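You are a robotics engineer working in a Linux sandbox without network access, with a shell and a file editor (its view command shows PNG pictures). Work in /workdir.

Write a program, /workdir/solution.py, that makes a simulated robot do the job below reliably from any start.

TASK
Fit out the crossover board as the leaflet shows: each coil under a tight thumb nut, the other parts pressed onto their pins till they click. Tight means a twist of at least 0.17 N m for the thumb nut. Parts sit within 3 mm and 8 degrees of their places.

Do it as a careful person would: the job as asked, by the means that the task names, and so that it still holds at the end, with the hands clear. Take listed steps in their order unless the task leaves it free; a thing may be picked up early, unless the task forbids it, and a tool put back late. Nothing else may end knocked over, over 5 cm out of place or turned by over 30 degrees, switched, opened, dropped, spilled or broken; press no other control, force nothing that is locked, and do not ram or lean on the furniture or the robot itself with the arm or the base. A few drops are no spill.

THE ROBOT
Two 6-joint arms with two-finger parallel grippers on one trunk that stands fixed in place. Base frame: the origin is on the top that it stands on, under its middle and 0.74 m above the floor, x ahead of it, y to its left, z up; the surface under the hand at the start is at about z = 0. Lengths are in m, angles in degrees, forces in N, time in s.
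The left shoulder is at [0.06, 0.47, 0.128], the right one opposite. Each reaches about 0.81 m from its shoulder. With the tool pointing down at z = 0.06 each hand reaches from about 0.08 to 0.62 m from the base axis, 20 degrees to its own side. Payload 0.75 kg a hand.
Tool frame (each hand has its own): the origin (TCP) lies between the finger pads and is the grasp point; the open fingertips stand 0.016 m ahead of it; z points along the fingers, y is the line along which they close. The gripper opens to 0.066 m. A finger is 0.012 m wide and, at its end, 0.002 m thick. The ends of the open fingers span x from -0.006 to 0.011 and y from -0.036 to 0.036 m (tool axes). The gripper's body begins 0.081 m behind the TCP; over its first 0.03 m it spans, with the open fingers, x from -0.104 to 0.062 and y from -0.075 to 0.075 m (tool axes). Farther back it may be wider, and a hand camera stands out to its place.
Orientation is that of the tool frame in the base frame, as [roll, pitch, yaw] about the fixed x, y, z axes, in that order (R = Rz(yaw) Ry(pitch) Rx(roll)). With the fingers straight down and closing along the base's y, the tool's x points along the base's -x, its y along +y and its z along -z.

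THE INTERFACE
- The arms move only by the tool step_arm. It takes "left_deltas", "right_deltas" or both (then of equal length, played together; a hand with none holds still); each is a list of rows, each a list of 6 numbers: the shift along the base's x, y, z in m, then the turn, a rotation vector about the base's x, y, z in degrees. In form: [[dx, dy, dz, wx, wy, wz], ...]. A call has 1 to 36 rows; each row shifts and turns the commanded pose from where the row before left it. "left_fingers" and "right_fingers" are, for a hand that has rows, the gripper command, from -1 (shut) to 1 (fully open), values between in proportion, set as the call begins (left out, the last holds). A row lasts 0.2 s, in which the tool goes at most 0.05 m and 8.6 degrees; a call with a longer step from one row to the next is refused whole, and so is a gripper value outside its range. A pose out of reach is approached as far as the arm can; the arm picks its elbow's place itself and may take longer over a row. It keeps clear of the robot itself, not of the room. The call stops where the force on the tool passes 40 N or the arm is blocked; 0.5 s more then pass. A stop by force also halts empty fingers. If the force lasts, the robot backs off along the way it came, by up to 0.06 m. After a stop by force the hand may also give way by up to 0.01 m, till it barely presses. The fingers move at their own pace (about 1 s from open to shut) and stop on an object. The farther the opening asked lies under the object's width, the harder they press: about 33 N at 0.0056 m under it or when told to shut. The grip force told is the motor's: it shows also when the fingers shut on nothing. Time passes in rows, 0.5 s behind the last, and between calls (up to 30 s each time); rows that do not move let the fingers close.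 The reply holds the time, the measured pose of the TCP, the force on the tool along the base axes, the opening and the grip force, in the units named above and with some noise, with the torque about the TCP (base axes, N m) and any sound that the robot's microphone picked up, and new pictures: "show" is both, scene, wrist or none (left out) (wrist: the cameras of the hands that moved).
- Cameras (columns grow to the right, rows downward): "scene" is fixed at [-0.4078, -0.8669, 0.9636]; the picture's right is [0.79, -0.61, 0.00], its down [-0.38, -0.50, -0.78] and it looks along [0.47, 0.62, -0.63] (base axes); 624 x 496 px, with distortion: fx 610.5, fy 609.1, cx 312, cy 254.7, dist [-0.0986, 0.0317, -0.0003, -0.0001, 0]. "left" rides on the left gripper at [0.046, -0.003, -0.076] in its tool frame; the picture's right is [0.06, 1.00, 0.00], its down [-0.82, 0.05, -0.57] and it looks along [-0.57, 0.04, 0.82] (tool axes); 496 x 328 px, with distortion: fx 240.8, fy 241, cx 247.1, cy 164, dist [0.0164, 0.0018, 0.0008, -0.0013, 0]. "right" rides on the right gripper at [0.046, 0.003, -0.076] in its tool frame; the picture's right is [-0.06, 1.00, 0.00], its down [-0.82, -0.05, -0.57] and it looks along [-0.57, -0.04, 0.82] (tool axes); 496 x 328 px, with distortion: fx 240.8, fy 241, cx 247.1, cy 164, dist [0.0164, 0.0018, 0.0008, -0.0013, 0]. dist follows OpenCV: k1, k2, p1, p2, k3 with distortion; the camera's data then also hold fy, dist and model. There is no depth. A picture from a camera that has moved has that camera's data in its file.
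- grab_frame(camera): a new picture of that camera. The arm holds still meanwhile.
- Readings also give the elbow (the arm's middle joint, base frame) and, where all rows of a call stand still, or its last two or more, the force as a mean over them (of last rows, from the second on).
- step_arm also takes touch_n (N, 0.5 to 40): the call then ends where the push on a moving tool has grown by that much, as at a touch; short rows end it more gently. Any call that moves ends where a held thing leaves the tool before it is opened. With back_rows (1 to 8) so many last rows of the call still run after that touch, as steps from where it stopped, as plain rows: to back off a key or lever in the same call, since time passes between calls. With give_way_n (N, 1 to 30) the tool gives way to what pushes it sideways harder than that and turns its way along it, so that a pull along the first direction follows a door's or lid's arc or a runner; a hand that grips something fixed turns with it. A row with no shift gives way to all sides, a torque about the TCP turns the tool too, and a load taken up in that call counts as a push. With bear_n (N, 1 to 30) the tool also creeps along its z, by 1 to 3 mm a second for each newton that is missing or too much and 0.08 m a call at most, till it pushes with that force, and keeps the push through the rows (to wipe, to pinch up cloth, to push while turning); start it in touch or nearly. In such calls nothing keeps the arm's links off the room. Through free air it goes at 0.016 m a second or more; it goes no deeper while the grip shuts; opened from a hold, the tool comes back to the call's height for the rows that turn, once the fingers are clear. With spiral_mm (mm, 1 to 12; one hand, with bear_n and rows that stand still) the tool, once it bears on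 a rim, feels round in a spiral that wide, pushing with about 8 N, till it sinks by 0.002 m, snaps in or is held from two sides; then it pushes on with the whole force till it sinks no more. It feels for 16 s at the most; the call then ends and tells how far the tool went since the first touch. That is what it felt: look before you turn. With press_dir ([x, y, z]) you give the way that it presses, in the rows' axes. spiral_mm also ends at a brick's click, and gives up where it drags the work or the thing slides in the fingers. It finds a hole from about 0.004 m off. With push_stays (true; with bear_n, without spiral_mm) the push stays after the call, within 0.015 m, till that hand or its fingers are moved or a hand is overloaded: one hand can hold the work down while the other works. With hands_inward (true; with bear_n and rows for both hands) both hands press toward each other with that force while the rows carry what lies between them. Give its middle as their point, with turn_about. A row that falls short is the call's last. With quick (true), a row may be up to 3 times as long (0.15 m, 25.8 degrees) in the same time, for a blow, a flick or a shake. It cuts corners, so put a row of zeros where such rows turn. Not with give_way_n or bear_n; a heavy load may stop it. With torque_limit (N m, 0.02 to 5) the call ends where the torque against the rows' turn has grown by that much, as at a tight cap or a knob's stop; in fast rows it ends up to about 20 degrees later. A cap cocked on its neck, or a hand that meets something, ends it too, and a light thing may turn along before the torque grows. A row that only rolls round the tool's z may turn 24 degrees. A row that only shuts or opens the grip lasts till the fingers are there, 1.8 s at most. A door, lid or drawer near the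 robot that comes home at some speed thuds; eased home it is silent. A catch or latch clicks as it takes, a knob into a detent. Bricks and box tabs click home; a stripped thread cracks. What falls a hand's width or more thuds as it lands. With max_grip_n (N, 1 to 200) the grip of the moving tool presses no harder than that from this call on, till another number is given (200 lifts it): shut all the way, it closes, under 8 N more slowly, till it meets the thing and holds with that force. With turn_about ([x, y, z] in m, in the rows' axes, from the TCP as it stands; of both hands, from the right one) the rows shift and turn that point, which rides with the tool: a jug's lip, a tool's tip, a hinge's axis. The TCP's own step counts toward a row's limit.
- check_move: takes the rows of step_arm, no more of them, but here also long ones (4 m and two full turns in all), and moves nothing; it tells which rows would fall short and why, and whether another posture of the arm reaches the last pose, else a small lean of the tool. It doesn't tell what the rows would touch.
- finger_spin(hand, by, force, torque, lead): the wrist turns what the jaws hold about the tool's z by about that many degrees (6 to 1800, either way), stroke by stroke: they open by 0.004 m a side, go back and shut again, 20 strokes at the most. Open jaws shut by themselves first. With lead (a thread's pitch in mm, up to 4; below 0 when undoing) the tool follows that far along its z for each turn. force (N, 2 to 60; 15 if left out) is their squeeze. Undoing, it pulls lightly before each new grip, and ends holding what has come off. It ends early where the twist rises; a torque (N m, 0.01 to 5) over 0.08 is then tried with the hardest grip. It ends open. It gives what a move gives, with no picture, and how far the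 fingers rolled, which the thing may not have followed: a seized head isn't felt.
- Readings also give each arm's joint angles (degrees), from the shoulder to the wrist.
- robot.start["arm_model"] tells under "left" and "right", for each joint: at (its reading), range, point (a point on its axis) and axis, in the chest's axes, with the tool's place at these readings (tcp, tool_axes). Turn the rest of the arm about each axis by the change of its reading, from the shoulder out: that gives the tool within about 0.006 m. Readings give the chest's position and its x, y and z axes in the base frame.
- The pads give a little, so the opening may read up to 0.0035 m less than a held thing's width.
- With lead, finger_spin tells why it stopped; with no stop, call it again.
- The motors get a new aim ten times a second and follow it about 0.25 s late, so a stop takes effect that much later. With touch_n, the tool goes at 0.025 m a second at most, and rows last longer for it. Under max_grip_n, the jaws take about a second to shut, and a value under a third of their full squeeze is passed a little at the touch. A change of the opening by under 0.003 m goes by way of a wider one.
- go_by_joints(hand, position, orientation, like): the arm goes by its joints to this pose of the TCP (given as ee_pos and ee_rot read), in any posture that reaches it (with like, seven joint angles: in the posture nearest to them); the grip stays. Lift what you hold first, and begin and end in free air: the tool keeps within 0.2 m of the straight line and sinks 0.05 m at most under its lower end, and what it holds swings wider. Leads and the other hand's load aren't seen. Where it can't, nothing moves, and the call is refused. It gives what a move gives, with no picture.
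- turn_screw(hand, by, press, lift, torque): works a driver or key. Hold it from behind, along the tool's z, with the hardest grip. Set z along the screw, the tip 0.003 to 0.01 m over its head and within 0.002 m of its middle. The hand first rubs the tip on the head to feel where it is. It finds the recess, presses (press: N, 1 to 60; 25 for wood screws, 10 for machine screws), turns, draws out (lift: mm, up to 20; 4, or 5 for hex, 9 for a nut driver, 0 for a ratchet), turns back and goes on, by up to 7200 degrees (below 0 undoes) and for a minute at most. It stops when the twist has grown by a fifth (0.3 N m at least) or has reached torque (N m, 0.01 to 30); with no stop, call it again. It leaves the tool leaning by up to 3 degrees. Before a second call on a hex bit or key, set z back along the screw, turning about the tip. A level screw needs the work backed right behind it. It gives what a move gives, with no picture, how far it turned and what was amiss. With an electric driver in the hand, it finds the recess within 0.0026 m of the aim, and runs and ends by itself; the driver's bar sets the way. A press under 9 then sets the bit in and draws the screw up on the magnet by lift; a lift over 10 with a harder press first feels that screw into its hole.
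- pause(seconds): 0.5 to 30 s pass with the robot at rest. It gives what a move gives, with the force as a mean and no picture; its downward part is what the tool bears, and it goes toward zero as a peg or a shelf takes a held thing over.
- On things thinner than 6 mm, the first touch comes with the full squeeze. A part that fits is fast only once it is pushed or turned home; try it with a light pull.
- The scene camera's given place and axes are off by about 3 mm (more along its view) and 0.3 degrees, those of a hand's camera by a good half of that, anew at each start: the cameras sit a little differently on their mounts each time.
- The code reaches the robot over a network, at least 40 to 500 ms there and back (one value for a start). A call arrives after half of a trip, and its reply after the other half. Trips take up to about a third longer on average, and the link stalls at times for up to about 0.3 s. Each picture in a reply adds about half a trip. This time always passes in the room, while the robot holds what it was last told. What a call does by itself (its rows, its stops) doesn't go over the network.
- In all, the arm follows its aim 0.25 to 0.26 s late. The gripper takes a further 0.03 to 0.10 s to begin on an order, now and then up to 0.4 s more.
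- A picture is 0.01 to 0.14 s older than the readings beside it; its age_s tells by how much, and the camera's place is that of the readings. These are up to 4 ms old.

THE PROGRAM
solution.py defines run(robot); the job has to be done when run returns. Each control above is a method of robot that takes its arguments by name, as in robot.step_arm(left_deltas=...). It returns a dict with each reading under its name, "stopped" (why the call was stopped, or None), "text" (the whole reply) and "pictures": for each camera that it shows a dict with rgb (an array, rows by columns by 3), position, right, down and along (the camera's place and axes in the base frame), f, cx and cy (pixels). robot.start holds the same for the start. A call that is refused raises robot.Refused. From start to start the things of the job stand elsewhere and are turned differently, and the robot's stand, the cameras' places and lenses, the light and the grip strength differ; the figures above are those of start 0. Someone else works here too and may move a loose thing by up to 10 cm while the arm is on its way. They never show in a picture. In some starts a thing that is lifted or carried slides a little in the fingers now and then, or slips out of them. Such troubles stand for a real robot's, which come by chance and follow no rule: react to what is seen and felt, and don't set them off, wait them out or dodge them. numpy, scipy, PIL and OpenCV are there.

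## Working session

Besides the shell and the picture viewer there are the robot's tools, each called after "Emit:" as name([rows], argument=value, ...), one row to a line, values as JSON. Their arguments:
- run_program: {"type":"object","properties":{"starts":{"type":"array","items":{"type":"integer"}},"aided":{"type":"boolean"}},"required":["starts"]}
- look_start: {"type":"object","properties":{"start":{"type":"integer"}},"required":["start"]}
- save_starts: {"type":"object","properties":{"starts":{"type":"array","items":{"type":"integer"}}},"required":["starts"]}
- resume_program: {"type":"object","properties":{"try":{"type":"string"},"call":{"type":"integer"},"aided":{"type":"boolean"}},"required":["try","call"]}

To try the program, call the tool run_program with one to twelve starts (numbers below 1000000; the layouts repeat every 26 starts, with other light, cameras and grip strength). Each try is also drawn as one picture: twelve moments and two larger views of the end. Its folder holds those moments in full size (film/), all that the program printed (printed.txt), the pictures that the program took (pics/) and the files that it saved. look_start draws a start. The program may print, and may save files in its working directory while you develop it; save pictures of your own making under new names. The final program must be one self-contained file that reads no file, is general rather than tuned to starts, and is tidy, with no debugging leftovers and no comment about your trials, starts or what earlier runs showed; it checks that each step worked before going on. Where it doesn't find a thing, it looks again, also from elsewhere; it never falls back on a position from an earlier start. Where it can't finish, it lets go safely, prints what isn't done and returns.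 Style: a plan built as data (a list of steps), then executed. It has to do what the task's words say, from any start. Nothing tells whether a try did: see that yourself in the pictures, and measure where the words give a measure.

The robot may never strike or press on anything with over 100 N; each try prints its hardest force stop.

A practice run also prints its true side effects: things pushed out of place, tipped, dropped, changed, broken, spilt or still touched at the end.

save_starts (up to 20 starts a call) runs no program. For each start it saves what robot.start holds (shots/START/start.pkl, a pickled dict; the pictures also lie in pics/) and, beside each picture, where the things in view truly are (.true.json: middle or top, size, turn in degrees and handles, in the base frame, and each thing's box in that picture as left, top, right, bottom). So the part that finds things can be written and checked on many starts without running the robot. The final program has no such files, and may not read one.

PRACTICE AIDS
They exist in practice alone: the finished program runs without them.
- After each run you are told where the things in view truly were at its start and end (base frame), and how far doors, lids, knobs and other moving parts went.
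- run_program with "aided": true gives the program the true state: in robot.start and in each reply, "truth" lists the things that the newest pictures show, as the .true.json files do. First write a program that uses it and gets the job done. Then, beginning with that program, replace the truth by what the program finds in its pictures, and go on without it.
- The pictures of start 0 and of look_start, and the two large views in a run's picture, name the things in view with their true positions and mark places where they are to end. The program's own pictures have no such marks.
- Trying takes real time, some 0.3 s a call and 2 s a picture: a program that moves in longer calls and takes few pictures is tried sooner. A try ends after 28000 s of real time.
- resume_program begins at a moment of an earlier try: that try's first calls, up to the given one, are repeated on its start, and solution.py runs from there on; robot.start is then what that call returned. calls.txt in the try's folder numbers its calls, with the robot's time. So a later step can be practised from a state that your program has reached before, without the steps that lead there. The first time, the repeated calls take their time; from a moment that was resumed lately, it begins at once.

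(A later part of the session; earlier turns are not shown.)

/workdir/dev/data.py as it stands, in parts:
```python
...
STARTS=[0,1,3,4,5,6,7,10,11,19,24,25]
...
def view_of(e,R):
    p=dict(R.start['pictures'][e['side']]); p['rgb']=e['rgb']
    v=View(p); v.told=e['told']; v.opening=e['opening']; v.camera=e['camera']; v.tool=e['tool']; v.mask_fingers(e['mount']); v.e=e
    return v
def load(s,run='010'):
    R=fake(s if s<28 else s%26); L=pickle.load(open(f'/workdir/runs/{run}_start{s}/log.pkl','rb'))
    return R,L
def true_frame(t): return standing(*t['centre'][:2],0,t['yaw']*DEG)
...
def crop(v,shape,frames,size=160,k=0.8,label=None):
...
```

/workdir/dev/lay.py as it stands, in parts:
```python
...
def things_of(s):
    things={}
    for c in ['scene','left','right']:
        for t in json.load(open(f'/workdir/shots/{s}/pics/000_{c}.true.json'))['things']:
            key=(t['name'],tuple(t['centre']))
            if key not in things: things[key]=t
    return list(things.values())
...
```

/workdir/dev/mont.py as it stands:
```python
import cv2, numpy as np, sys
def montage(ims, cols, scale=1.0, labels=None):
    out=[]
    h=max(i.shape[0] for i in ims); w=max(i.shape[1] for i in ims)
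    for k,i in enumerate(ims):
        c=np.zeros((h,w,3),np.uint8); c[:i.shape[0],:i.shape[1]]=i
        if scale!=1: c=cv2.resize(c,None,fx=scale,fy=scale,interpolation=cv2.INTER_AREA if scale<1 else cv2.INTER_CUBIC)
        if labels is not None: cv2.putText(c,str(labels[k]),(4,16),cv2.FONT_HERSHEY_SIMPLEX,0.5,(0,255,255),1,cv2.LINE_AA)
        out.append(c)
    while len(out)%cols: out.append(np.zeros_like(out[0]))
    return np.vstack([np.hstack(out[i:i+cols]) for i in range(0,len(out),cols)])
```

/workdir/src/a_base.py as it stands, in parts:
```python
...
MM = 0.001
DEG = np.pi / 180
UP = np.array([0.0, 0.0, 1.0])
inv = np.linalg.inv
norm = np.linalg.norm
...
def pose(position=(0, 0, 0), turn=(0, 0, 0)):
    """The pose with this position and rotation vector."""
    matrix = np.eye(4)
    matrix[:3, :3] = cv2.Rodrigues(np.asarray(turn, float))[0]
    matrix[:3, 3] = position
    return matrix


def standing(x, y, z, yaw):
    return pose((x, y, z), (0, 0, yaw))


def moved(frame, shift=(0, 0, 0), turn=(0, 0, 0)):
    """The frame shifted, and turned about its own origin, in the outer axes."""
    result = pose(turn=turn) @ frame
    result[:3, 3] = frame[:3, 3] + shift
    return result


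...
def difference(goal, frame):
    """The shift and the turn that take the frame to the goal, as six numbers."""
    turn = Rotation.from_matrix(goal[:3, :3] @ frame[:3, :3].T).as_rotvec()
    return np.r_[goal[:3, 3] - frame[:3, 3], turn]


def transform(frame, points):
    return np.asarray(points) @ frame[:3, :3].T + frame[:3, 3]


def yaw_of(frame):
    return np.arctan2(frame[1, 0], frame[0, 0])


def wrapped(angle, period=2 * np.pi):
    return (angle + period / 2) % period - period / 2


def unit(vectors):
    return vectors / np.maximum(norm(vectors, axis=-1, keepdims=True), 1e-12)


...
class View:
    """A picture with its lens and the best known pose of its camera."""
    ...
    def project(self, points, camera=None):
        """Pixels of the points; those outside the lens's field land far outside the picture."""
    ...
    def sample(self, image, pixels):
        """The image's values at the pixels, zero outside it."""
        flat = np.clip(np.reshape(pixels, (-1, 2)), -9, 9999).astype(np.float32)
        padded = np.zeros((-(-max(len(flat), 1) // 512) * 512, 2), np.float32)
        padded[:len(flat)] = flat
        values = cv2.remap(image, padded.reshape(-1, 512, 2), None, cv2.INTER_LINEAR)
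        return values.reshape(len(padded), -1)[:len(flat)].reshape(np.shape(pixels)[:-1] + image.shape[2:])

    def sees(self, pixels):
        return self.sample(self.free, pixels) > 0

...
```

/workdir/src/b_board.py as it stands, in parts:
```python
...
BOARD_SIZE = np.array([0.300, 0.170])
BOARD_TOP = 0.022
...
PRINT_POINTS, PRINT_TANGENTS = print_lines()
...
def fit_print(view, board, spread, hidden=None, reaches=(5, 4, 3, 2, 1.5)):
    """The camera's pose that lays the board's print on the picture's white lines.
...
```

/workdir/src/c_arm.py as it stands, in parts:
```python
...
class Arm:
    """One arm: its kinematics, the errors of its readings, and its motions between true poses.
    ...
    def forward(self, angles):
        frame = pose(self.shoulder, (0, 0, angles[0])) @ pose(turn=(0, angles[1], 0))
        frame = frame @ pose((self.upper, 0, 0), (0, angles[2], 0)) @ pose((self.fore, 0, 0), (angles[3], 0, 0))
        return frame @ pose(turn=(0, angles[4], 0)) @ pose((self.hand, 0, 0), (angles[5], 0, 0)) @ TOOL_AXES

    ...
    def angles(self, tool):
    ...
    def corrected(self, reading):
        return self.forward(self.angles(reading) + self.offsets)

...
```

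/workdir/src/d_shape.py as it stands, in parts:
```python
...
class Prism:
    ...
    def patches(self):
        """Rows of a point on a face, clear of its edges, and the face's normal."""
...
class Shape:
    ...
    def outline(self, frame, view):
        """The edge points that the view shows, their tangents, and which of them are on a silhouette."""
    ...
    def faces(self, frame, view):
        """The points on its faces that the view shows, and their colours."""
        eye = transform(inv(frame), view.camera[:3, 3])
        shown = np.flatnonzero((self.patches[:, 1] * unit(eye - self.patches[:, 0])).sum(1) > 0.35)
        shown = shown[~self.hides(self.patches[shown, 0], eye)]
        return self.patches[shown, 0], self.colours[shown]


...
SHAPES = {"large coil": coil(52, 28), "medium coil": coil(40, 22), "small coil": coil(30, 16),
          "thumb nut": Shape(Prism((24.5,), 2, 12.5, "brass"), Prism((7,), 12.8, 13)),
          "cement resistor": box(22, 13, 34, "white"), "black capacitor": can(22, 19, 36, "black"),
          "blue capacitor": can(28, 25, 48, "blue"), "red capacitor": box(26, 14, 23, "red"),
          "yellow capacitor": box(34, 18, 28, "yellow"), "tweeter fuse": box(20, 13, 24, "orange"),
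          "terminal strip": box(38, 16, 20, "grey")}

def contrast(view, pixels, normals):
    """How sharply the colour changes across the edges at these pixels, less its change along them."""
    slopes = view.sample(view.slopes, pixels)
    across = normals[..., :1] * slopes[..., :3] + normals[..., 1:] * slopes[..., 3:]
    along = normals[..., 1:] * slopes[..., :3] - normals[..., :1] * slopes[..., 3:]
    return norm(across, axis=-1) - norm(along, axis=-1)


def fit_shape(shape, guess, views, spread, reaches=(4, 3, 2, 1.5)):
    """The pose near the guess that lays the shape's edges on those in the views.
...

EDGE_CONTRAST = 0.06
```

View /workdir/v/b.png

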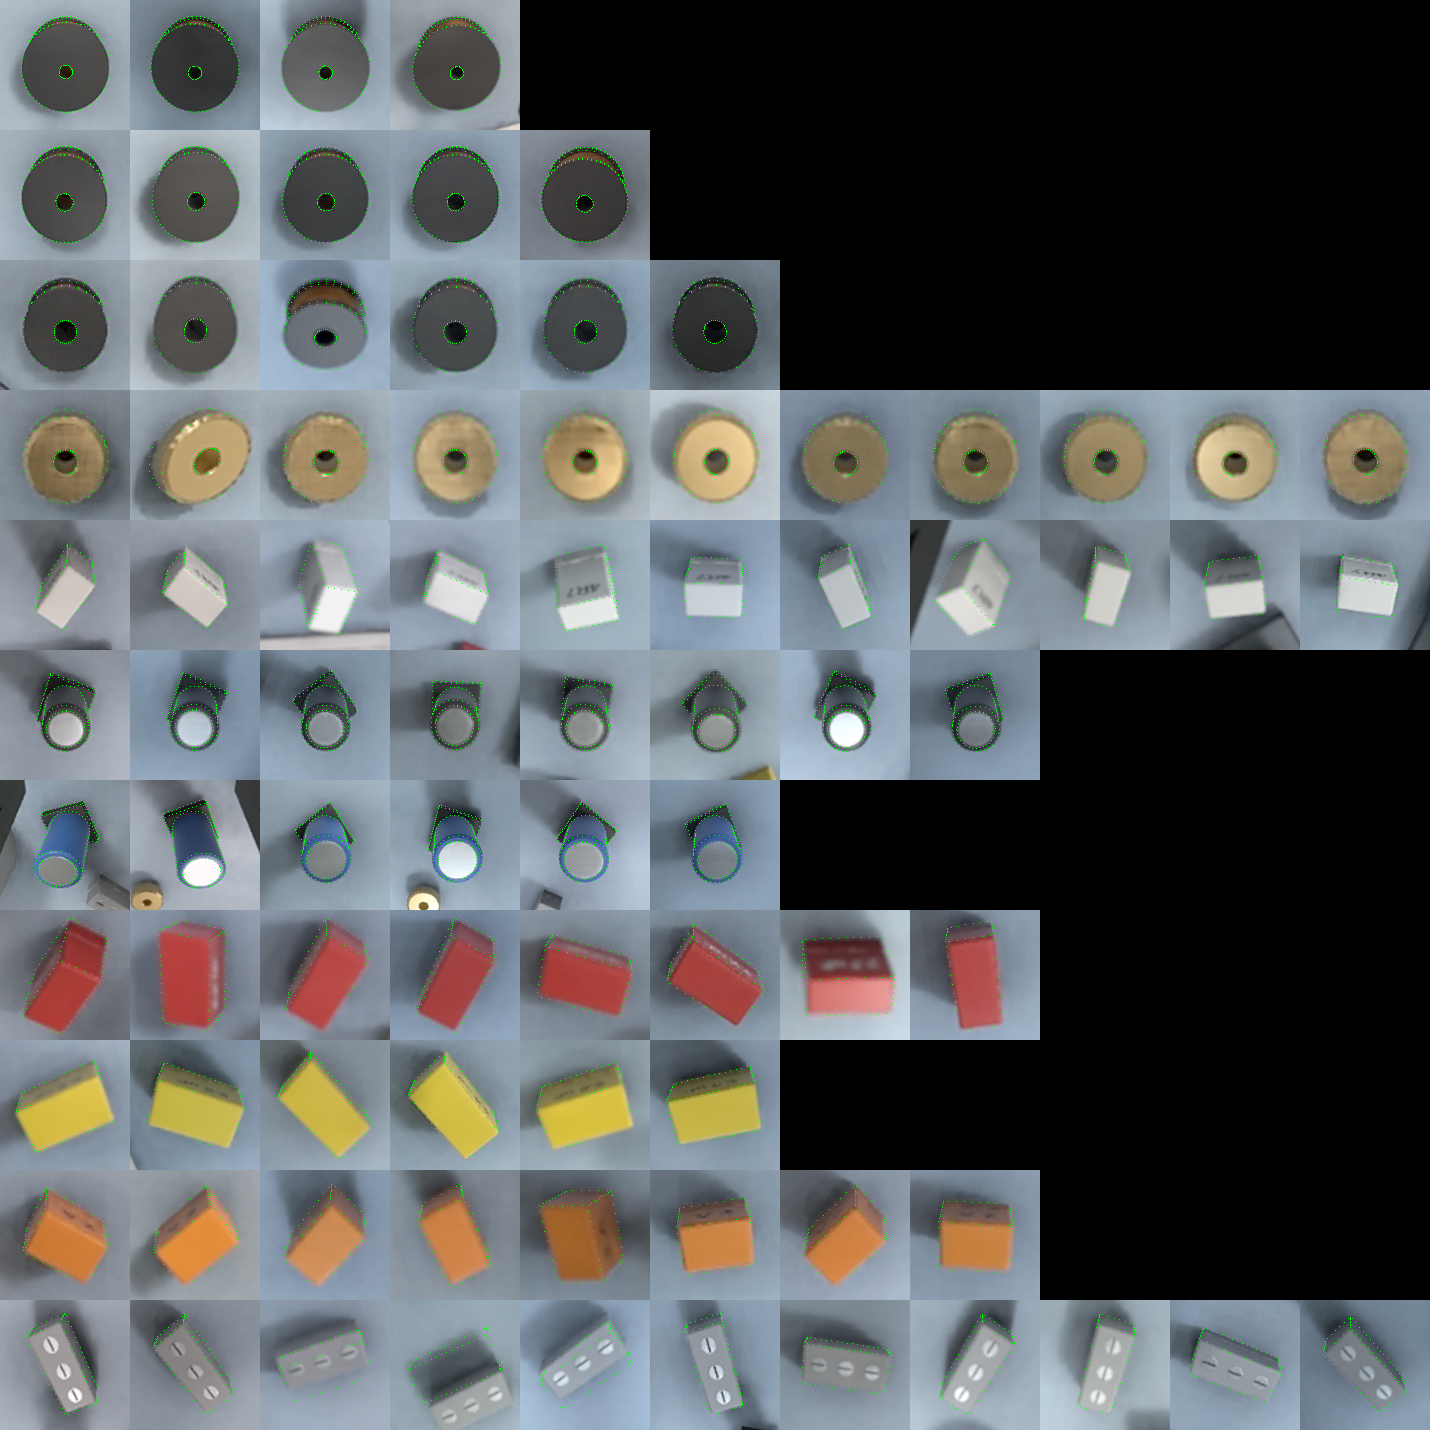

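```bash
cd /workdir && cat > /tmp/t.py <<'E'
exec(open('/workdir/dev/data.py').read())
F=pickle.load(open('/workdir/dev/fits.pkl','rb'))
for s in STARTS:
    R,L=load(s); o=''
    for side,sy in (('left',0.47),('right',-0.47)):
        rows=[]
        for s_,k,name,f,d in F:
            if s_!=s or L[k]['side']!=side: continue
            t=min([t for t in L[k]['truth'] if t['name']==name],key=lambda t:norm(np.array(t['centre'][:2])-f[:2,3]))
            p=np.array(t['centre'][:2])-(0.06,sy); e=f[:2,3]-t['centre'][:2]; r=norm(p); u=p/r
            rows.append((r,e@u,e@(-u[1],u[0]),d,L[k]['tag']=='close'))
        A=np.array(rows); w=np.median(A[:,2]/A[:,0]); A[:,2]-=w*A[:,0]; c=(A[:,4]>0)&(A[:,3]<0.2); sv=A[:,4]==0
        o+=f" | {side[0]} rot {w/DEG:5.2f} close rad {A[c,1].mean()*1000:5.1f}±{A[c,1].std()*1000:.1f} tan ±{A[c,2].std()*1000:.1f} survey rad {np.median(A[sv,1])*1000:5.1f}±{np.std(A[sv,1])*1000:.1f} tan ±{np.std(A[sv,2])*1000:.1f}"
    print(s,o)
E
python3 /tmp/t.py
```

```text
0  | l rot  0.18 close rad  -3.1±1.0 tan ±1.3 survey rad  -3.6±1.3 tan ±1.5 | r rot  0.36 close rad   2.1±0.9 tan ±2.1 survey rad   2.1±2.6 tan ±2.6
1  | l rot  0.03 close rad  -3.9±0.5 tan ±1.1 survey rad  -4.5±0.7 tan ±1.0 | r rot  0.33 close rad   0.4±1.4 tan ±1.0 survey rad  -1.5±0.9 tan ±0.8
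3  | l rot -0.14 close rad  -6.7±2.7 tan ±3.0 survey rad  -6.7±3.5 tan ±3.6 | r rot  0.38 close rad  -2.2±3.6 tan ±5.9 survey rad  -0.8±0.8 tan ±0.9
4  | l rot  0.18 close rad   2.4±1.6 tan ±1.6 survey rad   3.6±2.0 tan ±1.2 | r rot -0.59 close rad   1.2±2.1 tan ±2.5 survey rad   0.2±2.3 tan ±2.8
5  | l rot  0.04 close rad  -2.4±0.7 tan ±1.0 survey rad  -3.3±1.0 tan ±1.2 | r rot  0.32 close rad  -0.6±0.7 tan ±0.8 survey rad  -0.5±1.1 tan ±0.8
6  | l rot -0.64 close rad   7.0±3.2 tan ±2.9 survey rad   7.8±3.4 tan ±2.7 | r rot -0.70 close rad  -8.9±0.8 tan ±1.6 survey rad -10.0±2.5 tan ±2.5
7  | l rot -0.17 close rad  -7.5±1.7 tan ±1.2 survey rad  -8.6±2.8 tan ±3.6 | r rot  0.22 close rad  -0.2±1.5 tan ±1.1 survey rad  -1.1±2.1 tan ±1.5
10  | l rot -0.15 close rad  -4.5±0.2 tan ±0.8 survey rad  -4.5±1.0 tan ±1.5 | r rot  0.49 close rad  -1.2±2.5 tan ±1.6 survey rad  -2.5±2.5 tan ±1.5
11  | l rot  1.04 close rad  -2.2±0.4 tan ±0.9 survey rad  -3.5±0.6 tan ±0.9 | r rot -0.53 close rad  10.0±2.2 tan ±3.1 survey rad   8.9±3.8 tan ±4.6
19  | l rot -0.08 close rad   0.3±0.6 tan ±1.9 survey rad   0.4±1.3 tan ±2.3 | r rot -0.30 close rad   1.7±2.1 tan ±0.8 survey rad   1.3±2.6 tan ±3.3
24  | l rot -0.51 close rad   1.4±0.6 tan ±1.0 survey rad   0.9±0.8 tan ±1.2 | r rot  0.42 close rad  -4.1±3.7 tan ±2.6 survey rad  -3.6±3.2 tan ±3.0
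25  | l rot -0.18 close rad  -5.6±2.4 tan ±3.3 survey rad  -6.9±2.2 tan ±3.3 | r rot  0.64 close rad   0.6±0.9 tan ±1.1 survey rad   0.3±2.0 tan ±1.2
```

```bash
cd /workdir && cat > dev/t_cal2.py <<'E'
exec(open('/workdir/dev/data.py').read())
F=pickle.load(open('/workdir/dev/fits.pkl','rb'))
def calib(arms,S,board,spread,noise):
    spread=np.array(spread*len(arms))*DEG
    read=[a.angles(v.told@inv(a.told_mount)) for a,v,_,_ in S]
    W=[inv(np.linalg.cholesky(cov+np.diag(np.array([noise[0]*MM]*3+[noise[1]*DEG]*3)**2))) for *_,cov in S]
    def errors(x):
        fr=standing(*x[:2],BOARD_TOP,x[2]); off=dict(zip(arms,x[3:].reshape(-1,6)))
        return np.concatenate([w@difference(fr@seen,a.forward(q+off[a])@a.mount) for (a,_,seen,_),q,w in zip(S,read,W)]+[x[3:]/spread])
    fit=least_squares(errors,np.r_[board[:2,3],yaw_of(board),np.ravel([a.offsets for a in arms])],loss='soft_l1',f_scale=2.0,x_scale=0.01)
    for a,o in zip(arms,fit.x[3:].reshape(-1,6)): a.offsets=o
    return standing(*fit.x[:2],BOARD_TOP,fit.x[2]),np.sqrt(np.mean(fit.fun**2))
ALL={}
for s in STARTS:
    R,L=load(s); arms=[Arm(R,h) for h in ('left','right')]; be=[e for e in L if e['tag']=='board'][0]; B=be['B']
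    S=[]
    for e in L:
        if e['tag'] not in('cal','survey','close'): continue
        a=arms[e['side']=='right']; a.mount=e['mount']; a.offsets=be['offsets'][e['side']=='right'].copy()
        v=view_of(e,R); shown=v.sees(v.project(transform(B,PRINT_POINTS))).sum()
        if shown<100: continue
        c,n,cov=fit_print(v,B,np.array([0.02]*3+[0.1]*3),reaches=(6,5,4,3,2,1.5))
        if n>max(100,0.65*shown): v.rgb=v.smooth=None; S.append((a,v,inv(B)@c,cov*0.3**2))
    out=''
    for tags in (('cal',),('cal','survey'),('cal','survey','close')):
        SS=[q for q in S if q[1].e['tag'] in tags]
        B2,res=calib(arms,SS,B,[1,0.7,0.7,3,2,4],(0.4,0.08))
        er={0:[],1:[]}
        for s_,k,name,f,d in F:
            e=L[k]
            if s_!=s or e['tag']!='close' or d>0.2: continue
            a=arms[e['side']=='right']; cam=a.corrected(e['told']@inv(a.told_mount))@a.mount
            g=cam@inv(e['camera'])@f; ray=g[:3,3]-cam[:3,3]; p=g[:3,3]-ray*g[2,3]/ray[2]
            t=min([t for t in e['truth'] if t['name']==name],key=lambda t:norm(np.array(t['centre'][:2])-f[:2,3]))
            er[e['side']=='right'].append(norm(p[:2]-t['centre'][:2]))
        out+=f" | {len(SS)} res {res:.2f} B {B2[:2,3]*1000} {yaw_of(B2)/DEG:.1f} err {np.median(er[0])*1000:.1f} {np.median(er[1])*1000:.1f}"
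    print(s,out)
    ALL[s]=[(q[0].side,q[1].e['tag'],q[1].told,q[2],q[3],q[0].mount) for q in S]
pickle.dump(ALL,open('/workdir/dev/sight.pkl','wb'))
E
python3 dev/t_cal2.py
```

```text
Traceback (most recent call last):
  File "/workdir/dev/t_cal2.py", line 30, in <module>
    e=L[k]
      ~^^^
IndexError: list index out of range
```

```bash
cd /workdir && sed -i 's/^            e=L\[k\]$/            if s_!=s: continue\n            e=L[k]/' dev/t_cal2.py && python3 dev/t_cal2.py
```

```text
0  | 8 res 0.82 B [270.23 -47.84] -89.8 err 3.8 3.2 | 19 res 0.89 B [270.1  -47.08] -89.7 err 4.3 4.0 | 27 res 0.91 B [269.9  -46.81] -89.7 err 4.6 4.2
1  | 8 res 0.79 B [316.67   1.33] -90.0 err 4.1 3.1 | 17 res 0.79 B [317.58   1.32] -89.9 err 3.0 2.3 | 20 res 0.88 B [317.82   1.2 ] -89.9 err 2.8 2.1
3  | 8 res 0.80 B [317.04   1.59] -89.6 err 7.1 3.6 | 17 res 0.86 B [316.05   1.66] -89.3 err 7.7 4.1 | 20 res 0.84 B [315.94   1.37] -89.3 err 7.6 4.1
4  | 8 res 0.83 B [272.71  -1.41] -89.7 err 3.5 4.2 | 18 res 1.06 B [274.29  -1.09] -89.7 err 4.8 5.3 | 22 res 1.03 B [274.1   -1.48] -89.7 err 4.7 4.9
5  | 8 res 0.81 B [318.61   0.37] -90.1 err 2.5 1.7 | 18 res 0.89 B [318.3   0.6] -90.0 err 2.4 1.4 | 23 res 1.01 B [318.26   0.81] -90.0 err 2.7 1.4
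6  | 8 res 0.85 B [319.55  42.99] -91.2 err 9.4 10.1 | 17 res 0.99 B [320.43  43.37] -91.0 err 9.4 9.3 | 19 res 1.03 B [320.47  43.02] -91.0 err 9.8 9.6
7  | 8 res 1.08 B [314.81   1.57] -89.0 err 8.5 2.2 | 17 res 1.05 B [316.17   2.01] -88.9 err 8.2 3.3 | 19 res 1.08 B [315.69   1.53] -89.0 err 8.0 2.1
10  | 8 res 0.61 B [316.26   0.72] -90.0 err 4.5 4.4 | 18 res 0.73 B [315.8    0.96] -90.0 err 4.3 4.6 | 20 res 0.77 B [315.67   1.08] -90.0 err 4.6 4.9
11  | 8 res 0.82 B [275.9  -44.72] -89.3 err 7.9 11.9 | 18 res 1.03 B [275.6 -45.6] -89.3 err 6.6 10.9 | 23 res 1.08 B [275.44 -45.91] -89.3 err 6.4 9.6
19  | 8 res 0.84 B [273.26  50.16] -89.6 err 2.0 3.7 | 18 res 1.14 B [272.88  49.68] -89.6 err 2.0 3.8 | 24 res 1.15 B [273.05  49.79] -89.7 err 2.1 4.0
24  | 8 res 0.75 B [318.4   -2.63] -90.8 err 3.3 5.0 | 17 res 1.00 B [316.92  -2.56] -90.6 err 3.9 5.2 | 23 res 1.08 B [316.72  -2.65] -90.6 err 4.1 5.3
25  | 8 res 0.78 B [264.54  53.35] -89.9 err 6.6 4.2 | 17 res 0.89 B [265.67  53.35] -89.7 err 6.0 3.7 | 20 res 0.95 B [266.02  53.46] -89.6 err 5.8 3.8
```

```bash
cd /workdir && cat > /tmp/t.py <<'E'
exec(open('/workdir/dev/data.py').read())
from lay import things_of
for s in (0,26,1,27): print(s,[(t['centre'],t['yaw']) for t in things_of(s) if t['name'] in('leaflet','large coil')])
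F=pickle.load(open('/workdir/dev/fits.pkl','rb'))
for s in STARTS:
    R,L=load(s); rows=[]
    for s_,k,name,f,d in F:
        if s_!=s or L[k]['tag']!='close' or d>0.2: continue
        t=min([t for t in L[k]['truth'] if t['name']==name],key=lambda t:norm(np.array(t['centre'][:2])-f[:2,3]))
        rows.append((*t['centre'][:2],*(f[:2,3]-t['centre'][:2]),L[k]['side']=='right'))
    A=np.array(rows); o=''
    for sel in (A[:,4]>=0,A[:,4]==0,A[:,4]==1):
        a=A[sel]; J=np.vstack([np.c_[np.ones(len(a)),np.zeros(len(a)),-a[:,1]],np.c_[np.zeros(len(a)),np.ones(len(a)),a[:,0]]]); y=np.r_[a[:,2],a[:,3]]
        x=np.linalg.lstsq(J,y,rcond=None)[0]; o+=f' | {x*[1000,1000,57.3]} res {np.std(J@x-y)*1000:.1f}'
    print(s,o)
E
python3 /tmp/t.py
```

```text
0 [([0.478, 0.372, 0.014], 171.0), ([0.542, -0.012, 0.133], -90.0)]
26 [([0.478, 0.372, 0.014], 171.0), ([0.542, -0.012, 0.133], -90.0)]
1 [([0.453, 0.388, 0.014], -175.0), ([0.59, -0.075, 0.133], -91.0)]
27 [([0.453, 0.388, 0.014], -175.0), ([0.59, -0.075, 0.133], -91.0)]
0  | [-0.09  1.21  0.34] res 0.8 | [0.29 0.83 0.51] res 0.4 | [0.49 1.56 0.21] res 0.8
1  | [-2.18  0.21  0.3 ] res 1.1 | [-3.23  1.85  0.04] res 0.6 | [-3.04 -0.98  0.49] res 1.2
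3  | [-3.45 -2.86  0.48] res 4.2 | [-2.19 -3.34  0.96] res 0.3 | [ 0.58  0.93 -0.33] res 4.7
4  | [ 4.   -1.2   0.04] res 0.9 | [ 3.27 -0.11 -0.16] res 0.4 | [ 3.97 -1.5   0.11] res 1.0
5  | [-1.58  0.01  0.13] res 0.6 | [-1.55  0.16  0.15] res 0.3 | [-1.19  0.26  0.03] res 0.7
6  | [-0.81  0.26 -1.18] res 0.6 | [-0.53  0.12 -1.17] res 0.3 | [-1.69 -1.65 -0.93] res 0.6
7  | [-4.04 -3.27  0.83] res 0.6 | [-4.63 -2.08  0.67] res 0.5 | [-4.15 -3.45  0.86] res 0.6
10  | [-4.17  1.66 -0.05] res 0.7 | [-5.39  1.82 -0.13] res 0.3 | [-3.12  3.02 -0.29] res 0.4
11  | [5.73 1.89 0.75] res 1.1 | [5.18 2.27 0.67] res 0.6 | [7.29 3.09 0.48] res 1.2
19  | [ 2.84 -1.53  0.31] res 0.8 | [ 3.08 -2.25  0.37] res 1.0 | [ 3.02 -1.1   0.26] res 0.5
24  | [-2.48  1.61 -0.71] res 1.2 | [-1.64 -0.37 -0.38] res 0.4 | [-0.98  3.   -1.07] res 1.1
25  | [-4.2   0.7   0.53] res 0.9 | [-4.32  1.47  0.42] res 0.5 | [-5.76 -1.28  0.94] res 0.8
```

```bash
cd /workdir && python3 - <<'E'
s=open('/workdir/src/d_shape.py').read()
i=s.index('def contrast(')
head,tail=s[:i],s[i:]
open('/workdir/src/d_shape.py','w').write(head.rstrip()+'\n')
open('/workdir/src/e_find.py','w').write('''

# ---------------------------------------------------------------- finding things

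EDGE_CONTRAST = 0.05
# The least and the most redness, blueness and brightness of each colour: see View.tints.
COLOURS = {"table": ((-0.05, -0.04, -0.9), (0.04, 0.05, 0.6)), "black": ((-0.05, -0.18, -4.0), (0.2, 0.05, -0.55)),
           "copper": ((0.35, -0.9, -1.7), (0.8, -0.3, 0.1)), "brass": ((0.19, -0.7, -1.0), (0.42, -0.28, 0.7)),
           "grey": ((0.08, -0.14, -0.7), (0.17, -0.06, 0.2)), "white": ((0.1, -0.2, -0.4), (0.2, -0.09, 0.8)),
           "metal": ((0.06, -0.17, -0.5), (0.18, -0.06, 0.9)), "red": ((0.55, -0.28, -1.5), (1.7, 0.0, 0.3)),
           "orange": ((0.45, -1.25, -0.9), (0.95, -0.4, 0.4)), "yellow": ((0.15, -1.8, -1.0), (0.4, -0.75, 0.5)),
           "blue": ((-0.55, 0.2, -1.6), (-0.12, 0.65, -0.1))}


def likeness(view, pixels, colours):
    """How well the pixels have these colours, from 0 to 1."""
    low, high = np.moveaxis([COLOURS[colour] for colour in colours], 1, 0)
    tints = view.sample(view.tints, pixels)
    return np.clip(1 - (np.maximum(low - tints, tints - high) / (0.04, 0.04, 0.2)).max(-1), 0, 1)


'''+tail.replace("\n\nEDGE_CONTRAST = 0.06\n","")+'''

def support(shape, frame, view, shifts=np.zeros((1, 3)), slack=1.0):
    """For each shift of the shape: the shares of its edges and of its colours that the view bears out."""
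    points, tangents, rim = shape.outline(frame, view)
    points = transform(frame, points)
    normals = view.normals(points, tangents @ frame[:3, :3].T)[1]
    pixels = view.project(points + shifts[:, None])
    strength = np.max([contrast(view, pixels + d * normals, normals) for d in (-slack, 0, slack)], 0)
    edges = np.average(np.clip(strength / EDGE_CONTRAST, 0, 1), axis=1, weights=np.where(rim, 1, 0.3))
    spots, colours = shape.faces(frame, view)
    return edges, likeness(view, view.project(transform(frame, spots) + shifts[:, None]), colours).mean(1)


def level_grid(middle, reach, cell):
    """Points of a level grid about the middle, in rows along x."""
    xs, ys = (np.arange(-round(r / cell), round(r / cell) + 1) * cell for r in np.broadcast_to(reach, 2))
    return np.stack([*np.meshgrid(xs, ys), np.zeros((len(ys), len(xs)))], -1) + middle


def views_of(views, point, radius, most=3):
    """The nearest views that show all of a ball."""
    ball = point + radius * unit(np.array([p for p in product((-1, 0, 1), repeat=3) if any(p)], float))
    whole = [view for view in views if view.sees(view.project(ball)).mean() > 0.9]
    return sorted(whole, key=lambda view: norm(view.camera[:3, 3] - point))[:most]


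def colour_spots(shape, views, grid, allowed, most):
    """The places on the grid where the views agree best on the shape's main colour."""
    colours = [prism.colour for prism in shape.prisms if prism.colour not in (None, "metal")]
    total, count = 0, 0.3
    for view in views:
        pixels = view.project(grid + shape.size[2] * 0.6 * UP)
        weight = view.sees(pixels) * np.clip((0.3 / norm(grid - view.camera[:3, 3], axis=-1)) ** 4, 0, 1)
        total += weight * np.max([likeness(view, pixels, [colour]) for colour in set(colours)], 0)
        count += weight
    cell = grid[0, 1, 0] - grid[0, 0, 0]
    blurred = cv2.GaussianBlur((total / count * allowed).astype(np.float32), (0, 0), min(shape.size[:2]) / 3 / cell)
    tops = (blurred == cv2.dilate(blurred, np.ones((7, 7)))) & (blurred > 0.12)
    return grid[tops][np.argsort(-blurred[tops])[:most]]


def find_at(shape, views, spot, turns):
    """The best pose of the shape near a spot on a level face, among some turns, and its score up to 1."""
    views = views_of(views, spot + shape.size[2] / 2 * UP, max(shape.size) / 2)
    if not views:
        return 0.0, None
    shifts = level_grid(0, 10 * MM, 2.5 * MM).reshape(-1, 3)
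    slack = max(1.0, 0.8 * MM * views[0].lens[0, 0] / norm(views[0].camera[:3, 3] - spot))
    starts = []
    for turn in turns:
        frame = pose(spot) @ turn
        scores = np.mean([np.add(*support(shape, frame, view, shifts, slack)) for view in views[:2]], 0)
        starts.append((scores.max(), moved(frame, shifts[scores.argmax()])))
    results = []
    for _, frame in sorted(starts, key=lambda start: -start[0])[:2]:
        frame = fit_shape(shape, frame, views, np.array([4 * MM, 4 * MM, 0.3 * MM, 1e-4, 1e-4, 8 * DEG]))
        edges, colours = np.mean([support(shape, frame, view) for view in views], 0)[:, 0]
        results.append((edges * (0.3 + 0.7 * colours), frame))
    return max(results, key=lambda result: result[0])


def find_leaflet(views, grid):
    """The middle of the leaflet's lower edge, with x pointing behind it: the bare table ends there."""
    bare = np.max([likeness(view, pixels, ["table"]) * view.sees(pixels)
                   for view, pixels in ((view, view.project(grid)) for view in views)], 0).astype(np.float32)
    cell = grid[0, 1, 0] - grid[0, 0, 0]
    around = level_grid(0, (0.04, LEAFLET_SIZE[0] / 2 + 0.04), cell)
    best = (-np.inf, None)
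    for yaw in np.arange(-25, 25.1, 1) * DEG:
        x, y, _ = np.moveaxis(transform(standing(0, 0, 0, -yaw), level_grid(0, (0.15, 0.27), cell)), 2, 0)
        near = (abs(x) < 0.03) & (abs(y) < LEAFLET_SIZE[0] / 2 + 0.03)
        under = near & (x > 0) & (abs(y) < LEAFLET_SIZE[0] / 2)
        pattern = (near.astype(np.float32) - 2 * under) / near.sum()
        score = cv2.filter2D(2 * bare - 1, -1, pattern.astype(np.float32), borderType=cv2.BORDER_CONSTANT)
        _, top, _, (column, row) = cv2.minMaxLoc(score, (grid[..., 0] > 0.41).astype(np.uint8))
        if top > best[0]:
            best = (top, standing(*grid[row, column], yaw))
    return best


LEAFLET_SIZE = np.array([0.42, 0.315])
''')
s=open('/workdir/src/d_shape.py').read()
s=s.replace("shown = np.flatnonzero((self.patches[:, 1] * unit(eye - self.patches[:, 0])).sum(1) > 0.35)","facing = (self.patches[:, 1] * unit(eye - self.patches[:, 0])).sum(1) > 0.35\n        shown = np.flatnonzero(facing & self.colours.astype(bool))")
open('/workdir/src/d_shape.py','w').write(s)
E
cat > dev/t_find.py <<'E'
exec(open('/workdir/dev/data.py').read())
cv2.setNumThreads(1)
COUNT={'thumb nut':3,'cement resistor':2,'terminal strip':2}
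def turns(name):
    if 'coil' in name or 'nut' in name: return [np.eye(4)]
    return [standing(0,0,0,y*DEG) for y in range(0,90 if name[:2]=='bl' else 180,15)]
for s in map(int,sys.argv[1:]):
    R,L=load(s); B=[e for e in L if e['tag']=='board'][0]['B']; t0=time.time()
    views=[view_of(e,R) for e in L if e['tag'] in('survey',)]
    truth={}
    for e in L:
        if e['tag']=='survey':
            for t in e['truth']: truth[(t['name'],tuple(t['centre']))]=t
    T=[t for t in truth.values()]; leaf=[t for t in T if t['name']=='leaflet'][0]
    grid=level_grid((0.335,0,0),(0.385,0.58),0.004)
    sc,LF=find_leaflet(views,grid)
    lt=standing(*leaf['centre'][:2],0,(leaf['yaw']+90)*DEG)@pose((-0.0965,0,0))
    print(s,'leaflet',round(sc,2),difference(LF,lt)[[0,1,5]]*[1000,1000,57.3],round(time.time()-t0,1))
    lb=transform(inv(B),grid); ll=transform(inv(LF),grid)
    allowed=(abs(lb[...,:2])-BOARD_SIZE/2).max(-1)>0.012
    allowed&=~((ll[...,0]>-0.003)&(abs(ll[...,1])<0.215))
    allowed&=norm(grid[...,:2],axis=-1)>0.055
    for y in (0.47,-0.47): allowed&=norm(grid[...,:2]-(0.06,y),axis=-1)>0.115
    line=''
    for name,sh in SHAPES.items():
        res=[find_at(sh,views,p,turns(name)) for p in colour_spots(sh,views,grid,allowed,COUNT.get(name,1)+5)]
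        good=[];bad=[0]
        tt=[t for t in T if t['name']==name]
        for t in tt:
            c=[(sc,f) for sc,f in res if f is not None and norm(f[:2,3]-t['centre'][:2])<0.016]
            if not c: good.append('MISS'); continue
            sc,f=max(c,key=lambda q:q[0]); dy=wrapped(yaw_of(f)-t['yaw']*DEG,np.pi/2 if name[:2]=='bl' else np.pi)/DEG
            good.append(f'{sc:.2f}'+(f'(yaw{dy:.0f})' if abs(dy)>8 and len(turns(name))>1 else ''))
        for sc,f in res:
            if f is not None and all(norm(f[:2,3]-t['centre'][:2])>=0.016 for t in tt): bad.append(sc)
        line+=f" {name[:3]}{name.split()[1][:2]} {','.join(good)}/{max(bad):.2f}"
    print('  ',line,round(time.time()-t0,1),flush=True)
E
export OMP_NUM_THREADS=1 OPENBLAS_NUM_THREADS=1; (python3 dev/t_find.py 0 1 3 4 5 6 > /tmp/o1 2>&1 &  python3 dev/t_find.py 7 10 11 19 24 25 > /tmp/o2 2>&1; wait); cat /tmp/o1 /tmp/o2
```

```text
0 leaflet 0.96 [1.5 4.  0. ] 0.9
    larco 0.99/0.65 medco 1.00/0.55 smaco 1.00/0.64 thunu 0.80,0.73,0.90/0.00 cemre 0.86,0.78/0.38 blaca 0.98/0.35 bluca 0.92/0.23 redca 0.97/0.00 yelca 0.97/0.00 twefu 0.89/0.19 terst 0.67,0.75/0.40 16.0
1 leaflet 0.94 [1.49 1.32 0.  ] 1.2
    larco 0.97/0.66 medco 1.00/0.53 smaco 0.98/0.55 thunu 0.71,0.88,0.84/0.20 cemre 0.89,0.79/0.42 blaca 0.96/0.27 bluca 0.88/0.25 redca 0.92/0.00 yelca 0.94/0.00 twefu 0.85/0.19 terst 0.62,0.72/0.44 16.0
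3 leaflet 0.94 [-1.56  0.63  1.  ] 1.0
    larco 0.97/0.55 medco 0.99/0.56 smaco 1.00/0.64 thunu 0.75,0.83,0.67/0.00 cemre 0.84,0.79/0.47 blaca 0.95/0.29 bluca MISS/0.34 redca 0.90/0.00 yelca 0.67/0.00 twefu 0.78/0.26 terst 0.80,0.68/0.39 16.2
4 leaflet 0.92 [ 4.5 -5.   0. ] 0.9
    larco 1.00/0.62 medco 1.00/0.56 smaco 0.97/0.54 thunu 0.90,0.82,0.87/0.00 cemre 0.79,0.84/0.60 blaca 0.97/0.29 bluca MISS/0.52 redca 0.89/0.00 yelca 0.97/0.00 twefu 0.87/0.33 terst 0.75,0.72/0.39 16.0
5 leaflet 0.97 [0.5 3.  0. ] 0.9
    larco 0.99/0.61 medco 0.99/0.47 smaco 0.99/0.53 thunu 0.80,0.90,0.92/0.00 cemre 0.91,0.71/0.47 blaca 0.98/0.23 bluca 0.95/0.19 redca 0.96/0.00 yelca 0.95/0.00 twefu 0.93/0.25 terst 0.77,0.64/0.38 16.8
6 leaflet 0.93 [ 6.13 -9.41 -1.  ] 1.0
    larco 1.00/0.67 medco 0.98/0.53 smaco 0.99/0.61 thunu 0.93,0.70,0.89/0.21 cemre 0.75,0.72/0.45 blaca 0.93/0.23 bluca MISS/0.21 redca 0.91/0.00 yelca 0.87/0.00 twefu 0.78/0.21 terst 0.62,0.72/0.46 17.1
7 leaflet 0.94 [-0.63  6.05  1.  ] 0.9
    larco 0.84/0.63 medco 1.00/0.57 smaco 1.00/0.58 thunu 0.88,0.93,1.00/0.00 cemre MISS,0.81/0.64 blaca 0.86/0.25 bluca 0.81/0.23 redca 0.94/0.00 yelca 0.92/0.00 twefu 0.73/0.14 terst 0.69,0.71/0.39 14.9
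10 leaflet 0.96 [-2.51  0.68 -1.  ] 1.0
    larco 0.98/0.53 medco 1.00/0.61 smaco 0.99/0.64 thunu 0.97,0.94,0.90/0.00 cemre 0.77,0.88/0.58 blaca 0.99/0.26 bluca 0.95/0.38 redca 0.87/0.00 yelca 0.90/0.00 twefu 0.86/0.13 terst 0.88,0.68/0.45 15.8
11 leaflet 0.96 [9.49 5.32 1.  ] 0.9
    larco 1.00/0.41 medco 0.75/0.67 smaco 1.00/0.57 thunu 0.72,0.94,0.69/0.21 cemre 0.92,0.83/0.20 blaca MISS/0.29 bluca 0.84/0.24 redca 0.74/0.00 yelca 0.91/0.00 twefu 0.86/0.25 terst 0.60,0.84/0.46 15.9
19 leaflet 0.93 [ 3.49 -1.68  0.  ] 0.8
    larco 0.99/0.60 medco 1.00/0.64 smaco 1.00/0.57 thunu 0.79,0.66,0.74/0.00 cemre MISS,0.96/0.44 blaca 0.96/0.30 bluca 0.89/0.28 redca 0.87/0.00 yelca 0.96/0.00 twefu 0.91/0.00 terst 0.82,0.84/0.40 14.8
24 leaflet 0.96 [-0.63 -5.05  0.  ] 0.9
    larco 1.00/0.50 medco 1.00/0.52 smaco 0.99/0.63 thunu 0.93,0.89,0.77/0.00 cemre 0.85,0.95/0.52 blaca 0.96/0.29 bluca MISS/0.25 redca 0.94/0.00 yelca 0.91/0.00 twefu 0.85/0.20 terst 0.77,0.71/0.40 15.2
25 leaflet 0.93 [-1.51 10.68  1.  ] 1.1
    larco 1.00/0.38 medco 0.85/0.68 smaco 0.98/0.68 thunu 0.88,0.89,0.72/0.00 cemre 0.84,0.86/0.49 blaca 0.94/0.23 bluca 0.56(yaw-17)/0.22 redca 0.90/0.00 yelca 0.94/0.00 twefu 0.91/0.15 terst 0.75,0.69/0.39 16.0
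```

```bash
cd /workdir && cat > /tmp/t.py <<'E'
exec(open('/workdir/dev/data.py').read())
ims=[]
for s,name,xy in ((3,'blue capacitor',None),(4,'blue capacitor',None),(6,'blue capacitor',None),(24,'blue capacitor',None),(25,'blue capacitor',None),(7,'cement resistor',0),(19,'cement resistor',0),(11,'black capacitor',None)):
    R,L=load(s); views=[view_of(e,R) for e in L if e['tag'] in('survey',)]
    truth={}
    for e in L:
        if e['tag']=='survey':
            for t in e['truth']: truth[(t['name'],tuple(t['centre']))]=t
    t=[t for t in truth.values() if t['name']==name][0]; sh=SHAPES[name]
    grid=level_grid((0.335,0,0),(0.385,0.58),0.004)
    sp=colour_spots(sh,views,grid,1,12); d=norm(sp[:,:2]-t['centre'][:2],axis=1)
    c=np.array(t['centre'])
    print(s,name,c,'spot',d.argmin(),round(d.min()*1000),'views',len(views_of(views,c,max(sh.size)/2)),len(views_of(views,sp[d.argmin()]+sh.size[2]/2*UP,max(sh.size)/2)))
    vs=sorted([v for v in views if v.sees(v.project(c))],key=lambda v:norm(v.camera[:3,3]-c))[:5]
    ims+=[crop(v,sh,[true_frame(t)],130,1.3) for v in vs]+[np.zeros((130,130,3),np.uint8)]*(5-len(vs))
cv2.imwrite('/workdir/v/b.png',montage(ims,10))
E
python3 /tmp/t.py
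```

```text
3 blue capacitor [ 0.4  -0.33  0.02] spot 9 8 views 3 3
4 blue capacitor [ 0.11 -0.34  0.02] spot 11 189 views 1 2
6 blue capacitor [ 0.25 -0.25  0.02] spot 7 141 views 3 3
24 blue capacitor [ 0.09 -0.21  0.02] spot 11 16 views 2 2
25 blue capacitor [ 0.31 -0.32  0.02] spot 7 11 views 2 3
7 cement resistor [ 0.23 -0.19  0.02] spot 11 4 views 3 3
19 cement resistor [-0.01 -0.07  0.02] spot 3 251 views 2 3
11 black capacitor [ 0.25 -0.39  0.02] spot 11 12 views 3 3
```

View /workdir/v/b.png

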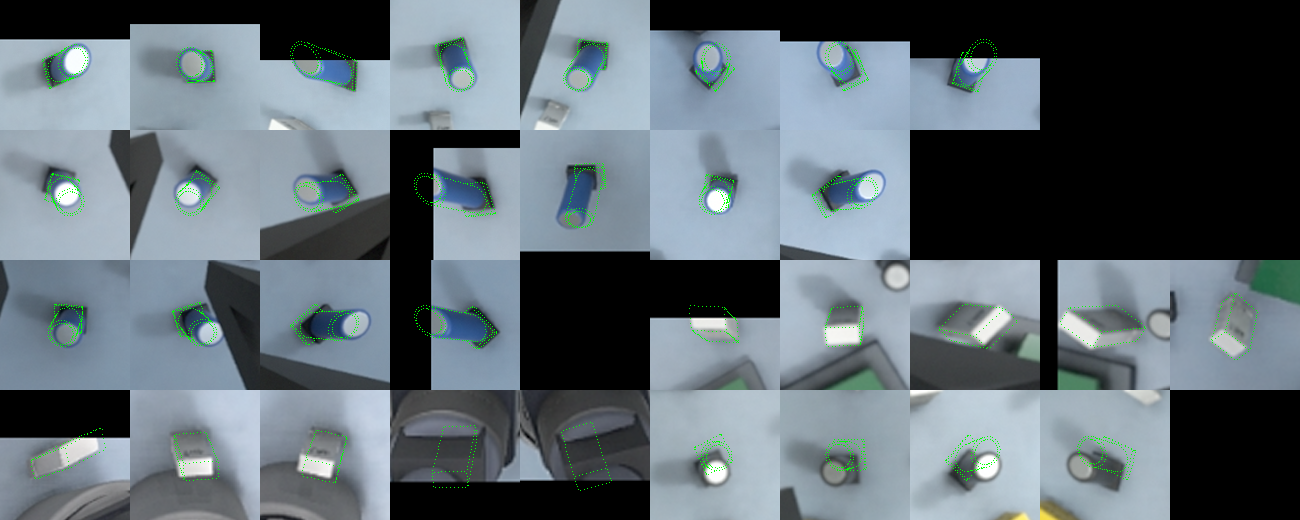

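```bash
cd /workdir && python3 - <<'E'
s=open('/workdir/src/e_find.py').read()
i=s.index('def colour_spots('); j=s.index('def find_leaflet(')
s=s[:i]+'''def spots_of_things(views, grid, allowed):
    """The places on the grid, best first, where the views agree that something covers the table or the board."""
    total, count = -0.1, 0.1
    for view in views:
        pixels = view.project(grid + 0.01 * UP)
        weight = view.sees(pixels) * np.clip((0.3 / norm(grid - view.camera[:3, 3], axis=-1)) ** 2, 0, 1)
        bare = np.maximum(likeness(view, pixels, ["table"]), likeness(view, pixels, ["green"]))
        total += weight * np.log(1 - 0.85 * bare)
        count += weight
    covered = (np.clip(np.exp(total / count) - 0.4, 0, 1) * allowed).astype(np.float32)
    cell = grid[0, 1, 0] - grid[0, 0, 0]
    blurred = sum(cv2.GaussianBlur(covered, (0, 0), width / cell) for width in (5 * MM, 11 * MM))
    tops = (blurred == cv2.dilate(blurred, np.ones((2 * round(0.01 / cell) + 1,) * 2))) & (blurred > 0.15)
    return grid[tops][np.argsort(-blurred[tops])]


def find_at(shape, views, spot, turns):
    """The best pose of the shape near a spot on a level face, among some turns, and its score up to 1."""
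    views = views_of(views, spot + shape.size[2] / 2 * UP, shape.size / 2)
    shifts = level_grid(0, 12.5 * MM, 2.5 * MM).reshape(-1, 3)
    starts = []
    for turn in turns if views else ():
        frame = pose(spot) @ turn
        slack = max(1.0, 0.8 * MM * views[0].lens[0, 0] / norm(views[0].camera[:3, 3] - spot))
        edges, colours = np.mean([support(shape, frame, view, shifts, slack) for view in views[:2]], 0)
        if not starts and colours.max() < 0.3:
            break
        starts.append(((edges + colours).max(), moved(frame, shifts[(edges + colours).argmax()])))
    results = [(0.0, None)]
    for _, frame in sorted(starts, key=lambda start: -start[0])[:2]:
        frame = fit_shape(shape, frame, views, np.array([4 * MM, 4 * MM, 0.3 * MM, 1e-4, 1e-4, 8 * DEG]))
        edges, colours = np.mean([support(shape, frame, view) for view in views], 0)[:, 0]
        results.append((edges * (0.3 + 0.7 * colours), frame))
    return max(results, key=lambda result: result[0])


'''+s[j:]
s=s.replace('''def views_of(views, point, radius, most=3):
    """The nearest views that show all of a ball."""
    ball = point + radius * unit(np.array([p for p in product((-1, 0, 1), repeat=3) if any(p)], float))
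    whole = [view for view in views if view.sees(view.project(ball)).mean() > 0.9]
    return sorted(whole, key=lambda view: norm(view.camera[:3, 3] - point))[:most]
''','''def views_of(views, point, radii):
    """The three nearest views that show all of an upright cylinder of these half sizes about the point."""
    rims = np.array([(np.cos(a), np.sin(a), z) for a in np.arange(8) * np.pi / 4 for z in (-1, 1)])
    whole = [view for view in views if view.sees(view.project(point + rims * radii[[0, 0, 2]])).mean() > 0.85]
    return sorted(whole, key=lambda view: norm(view.camera[:3, 3] - point))[:3]
''')
s=s.replace('''"blue": ((-0.55, 0.2, -1.6), (-0.12, 0.65, -0.1))}''','''"blue": ((-0.55, 0.2, -1.6), (-0.12, 0.65, -0.1)), "green": ((-1.0, -0.7, -1.8), (-0.03, -0.13, 0.5))}''')
open('/workdir/src/e_find.py','w').write(s)
s=open('/workdir/dev/t_find.py').read()
s=s.replace("    line=''\n","    line=''; spots=spots_of_things(views,grid,allowed); line+=str(len(spots))+' '+str(np.sort([int(1000*norm(spots[:,:2]-t['centre'][:2],axis=1).min()) for t in T if t['name'] in SHAPES])[-3:])\n")
s=s.replace("for p in colour_spots(sh,views,grid,allowed,COUNT.get(name,1)+5)]","for p in spots]")
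open('/workdir/dev/t_find.py','w').write(s)
E
export OMP_NUM_THREADS=1 OPENBLAS_NUM_THREADS=1; (python3 dev/t_find.py 0 1 3 4 5 6 > /tmp/o1 2>&1 &  python3 dev/t_find.py 7 10 11 19 24 25 > /tmp/o2 2>&1; wait); cat /tmp/o1 /tmp/o2 | grep -v leaflet
```

```text
   32 [5 5 6] larco 0.99/0.65 medco 1.00/0.55 smaco 0.99/0.64 thunu 0.80,0.73,0.90/0.00 cemre 0.85,0.78/0.50 blaca 0.98/0.64 bluca 0.92/0.56 redca 0.97/0.00 yelca 0.97/0.00 twefu 0.89/0.00 terst 0.67,0.75/0.44 43.1
   23 [4 5 6] larco 1.00/0.66 medco 1.00/0.53 smaco 0.98/0.53 thunu 0.71,0.88,0.84/0.00 cemre 0.89,0.79/0.57 blaca 0.96/0.64 bluca 0.86/0.58 redca 0.92/0.00 yelca 0.94/0.00 twefu 0.85/0.00 terst 0.62,0.72/0.44 35.1
   22 [ 7  9 11] larco 0.97/0.55 medco 0.99/0.57 smaco 1.00/0.68 thunu 0.75,0.84,0.70/0.00 cemre 0.81,0.83/0.64 blaca 0.95/0.65 bluca 0.94/0.37 redca 0.90/0.00 yelca 0.67/0.00 twefu 0.84/0.00 terst 0.80,0.68/0.44 32.1
   22 [7 8 9] larco 1.00/0.60 medco 1.00/0.57 smaco 0.97/0.55 thunu 0.90,0.82,0.87/0.00 cemre 0.79,0.84/0.60 blaca 0.97/0.75 bluca 1.00/0.57 redca 0.92/0.00 yelca 0.97/0.00 twefu 0.87/0.26 terst 0.75,0.72/0.39 36.1
   24 [4 5 5] larco 0.99/0.61 medco 0.99/0.48 smaco 0.99/0.61 thunu 0.85,0.90,0.92/0.00 cemre 0.91,0.69/0.54 blaca 0.98/0.73 bluca 0.92/0.52 redca 0.96/0.00 yelca 0.95/0.00 twefu 0.94/0.00 terst 0.77,0.64/0.46 35.5
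   39 [12 13 13] larco 1.00/0.66 medco 0.98/0.53 smaco 0.99/0.60 thunu 0.93,0.70,0.89/0.00 cemre 0.70,0.72/0.56 blaca 0.94/0.60 bluca 0.81/0.33 redca 0.91/0.00 yelca 0.93/0.00 twefu 0.78/0.00 terst 0.62,0.72/0.48 46.5
   28 [ 9 10 11] larco 0.84/0.67 medco 1.00/0.57 smaco 1.00/0.59 thunu 0.88,0.93,0.99/0.00 cemre 0.56,0.81/0.68 blaca 0.87/0.66 bluca 0.88/0.45 redca 0.94/0.00 yelca 0.92/0.00 twefu 0.73/0.00 terst 0.69,0.70/0.44 40.2
   23 [6 7 9] larco 0.98/0.64 medco 1.00/0.61 smaco 0.99/0.64 thunu 0.97,0.94,0.90/0.00 cemre 0.77,0.88/0.58 blaca 0.99/0.59 bluca 0.95/0.38 redca 0.87/0.00 yelca 0.90/0.00 twefu 0.86/0.00 terst 0.88,0.68/0.44 28.9
   35 [11 13 13] larco 1.00/0.41 medco 0.98/0.65 smaco 1.00/0.60 thunu 0.72,0.94,0.69/0.00 cemre 0.92,0.82/0.58 blaca 0.93/0.76 bluca 0.84/0.53 redca 0.94/0.00 yelca 0.80/0.00 twefu 0.86/0.00 terst 0.71,0.84/0.50 51.6
   24 [5 5 6] larco 0.99/0.70 medco 1.00/0.64 smaco 1.00/0.67 thunu 0.79,0.66,0.74/0.00 cemre 0.68,0.97/0.56 blaca 0.96/0.73 bluca 0.91/0.51 redca 0.95/0.00 yelca 0.96/0.00 twefu 0.91/0.00 terst 0.70,0.84/0.42 36.7
   23 [ 8  8 11] larco 1.00/0.50 medco 1.00/0.51 smaco 0.98/0.59 thunu 0.93,0.89,0.77/0.00 cemre 0.85,0.94/0.59 blaca 0.96/0.71 bluca 0.95/0.54 redca 0.94/0.00 yelca 0.91/0.00 twefu 0.85/0.00 terst 0.77,0.71/0.42 29.6
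   30 [ 9 10 10] larco 0.98/0.38 medco 0.84/0.69 smaco 0.98/0.65 thunu 0.88,0.89,0.71/0.00 cemre 0.84,0.86/0.55 blaca 0.94/0.70 bluca 0.75(yaw-8)/0.53 redca 0.90/0.00 yelca 0.94/0.00 twefu 0.83/0.00 terst 0.75,0.69/0.50 36.6
```

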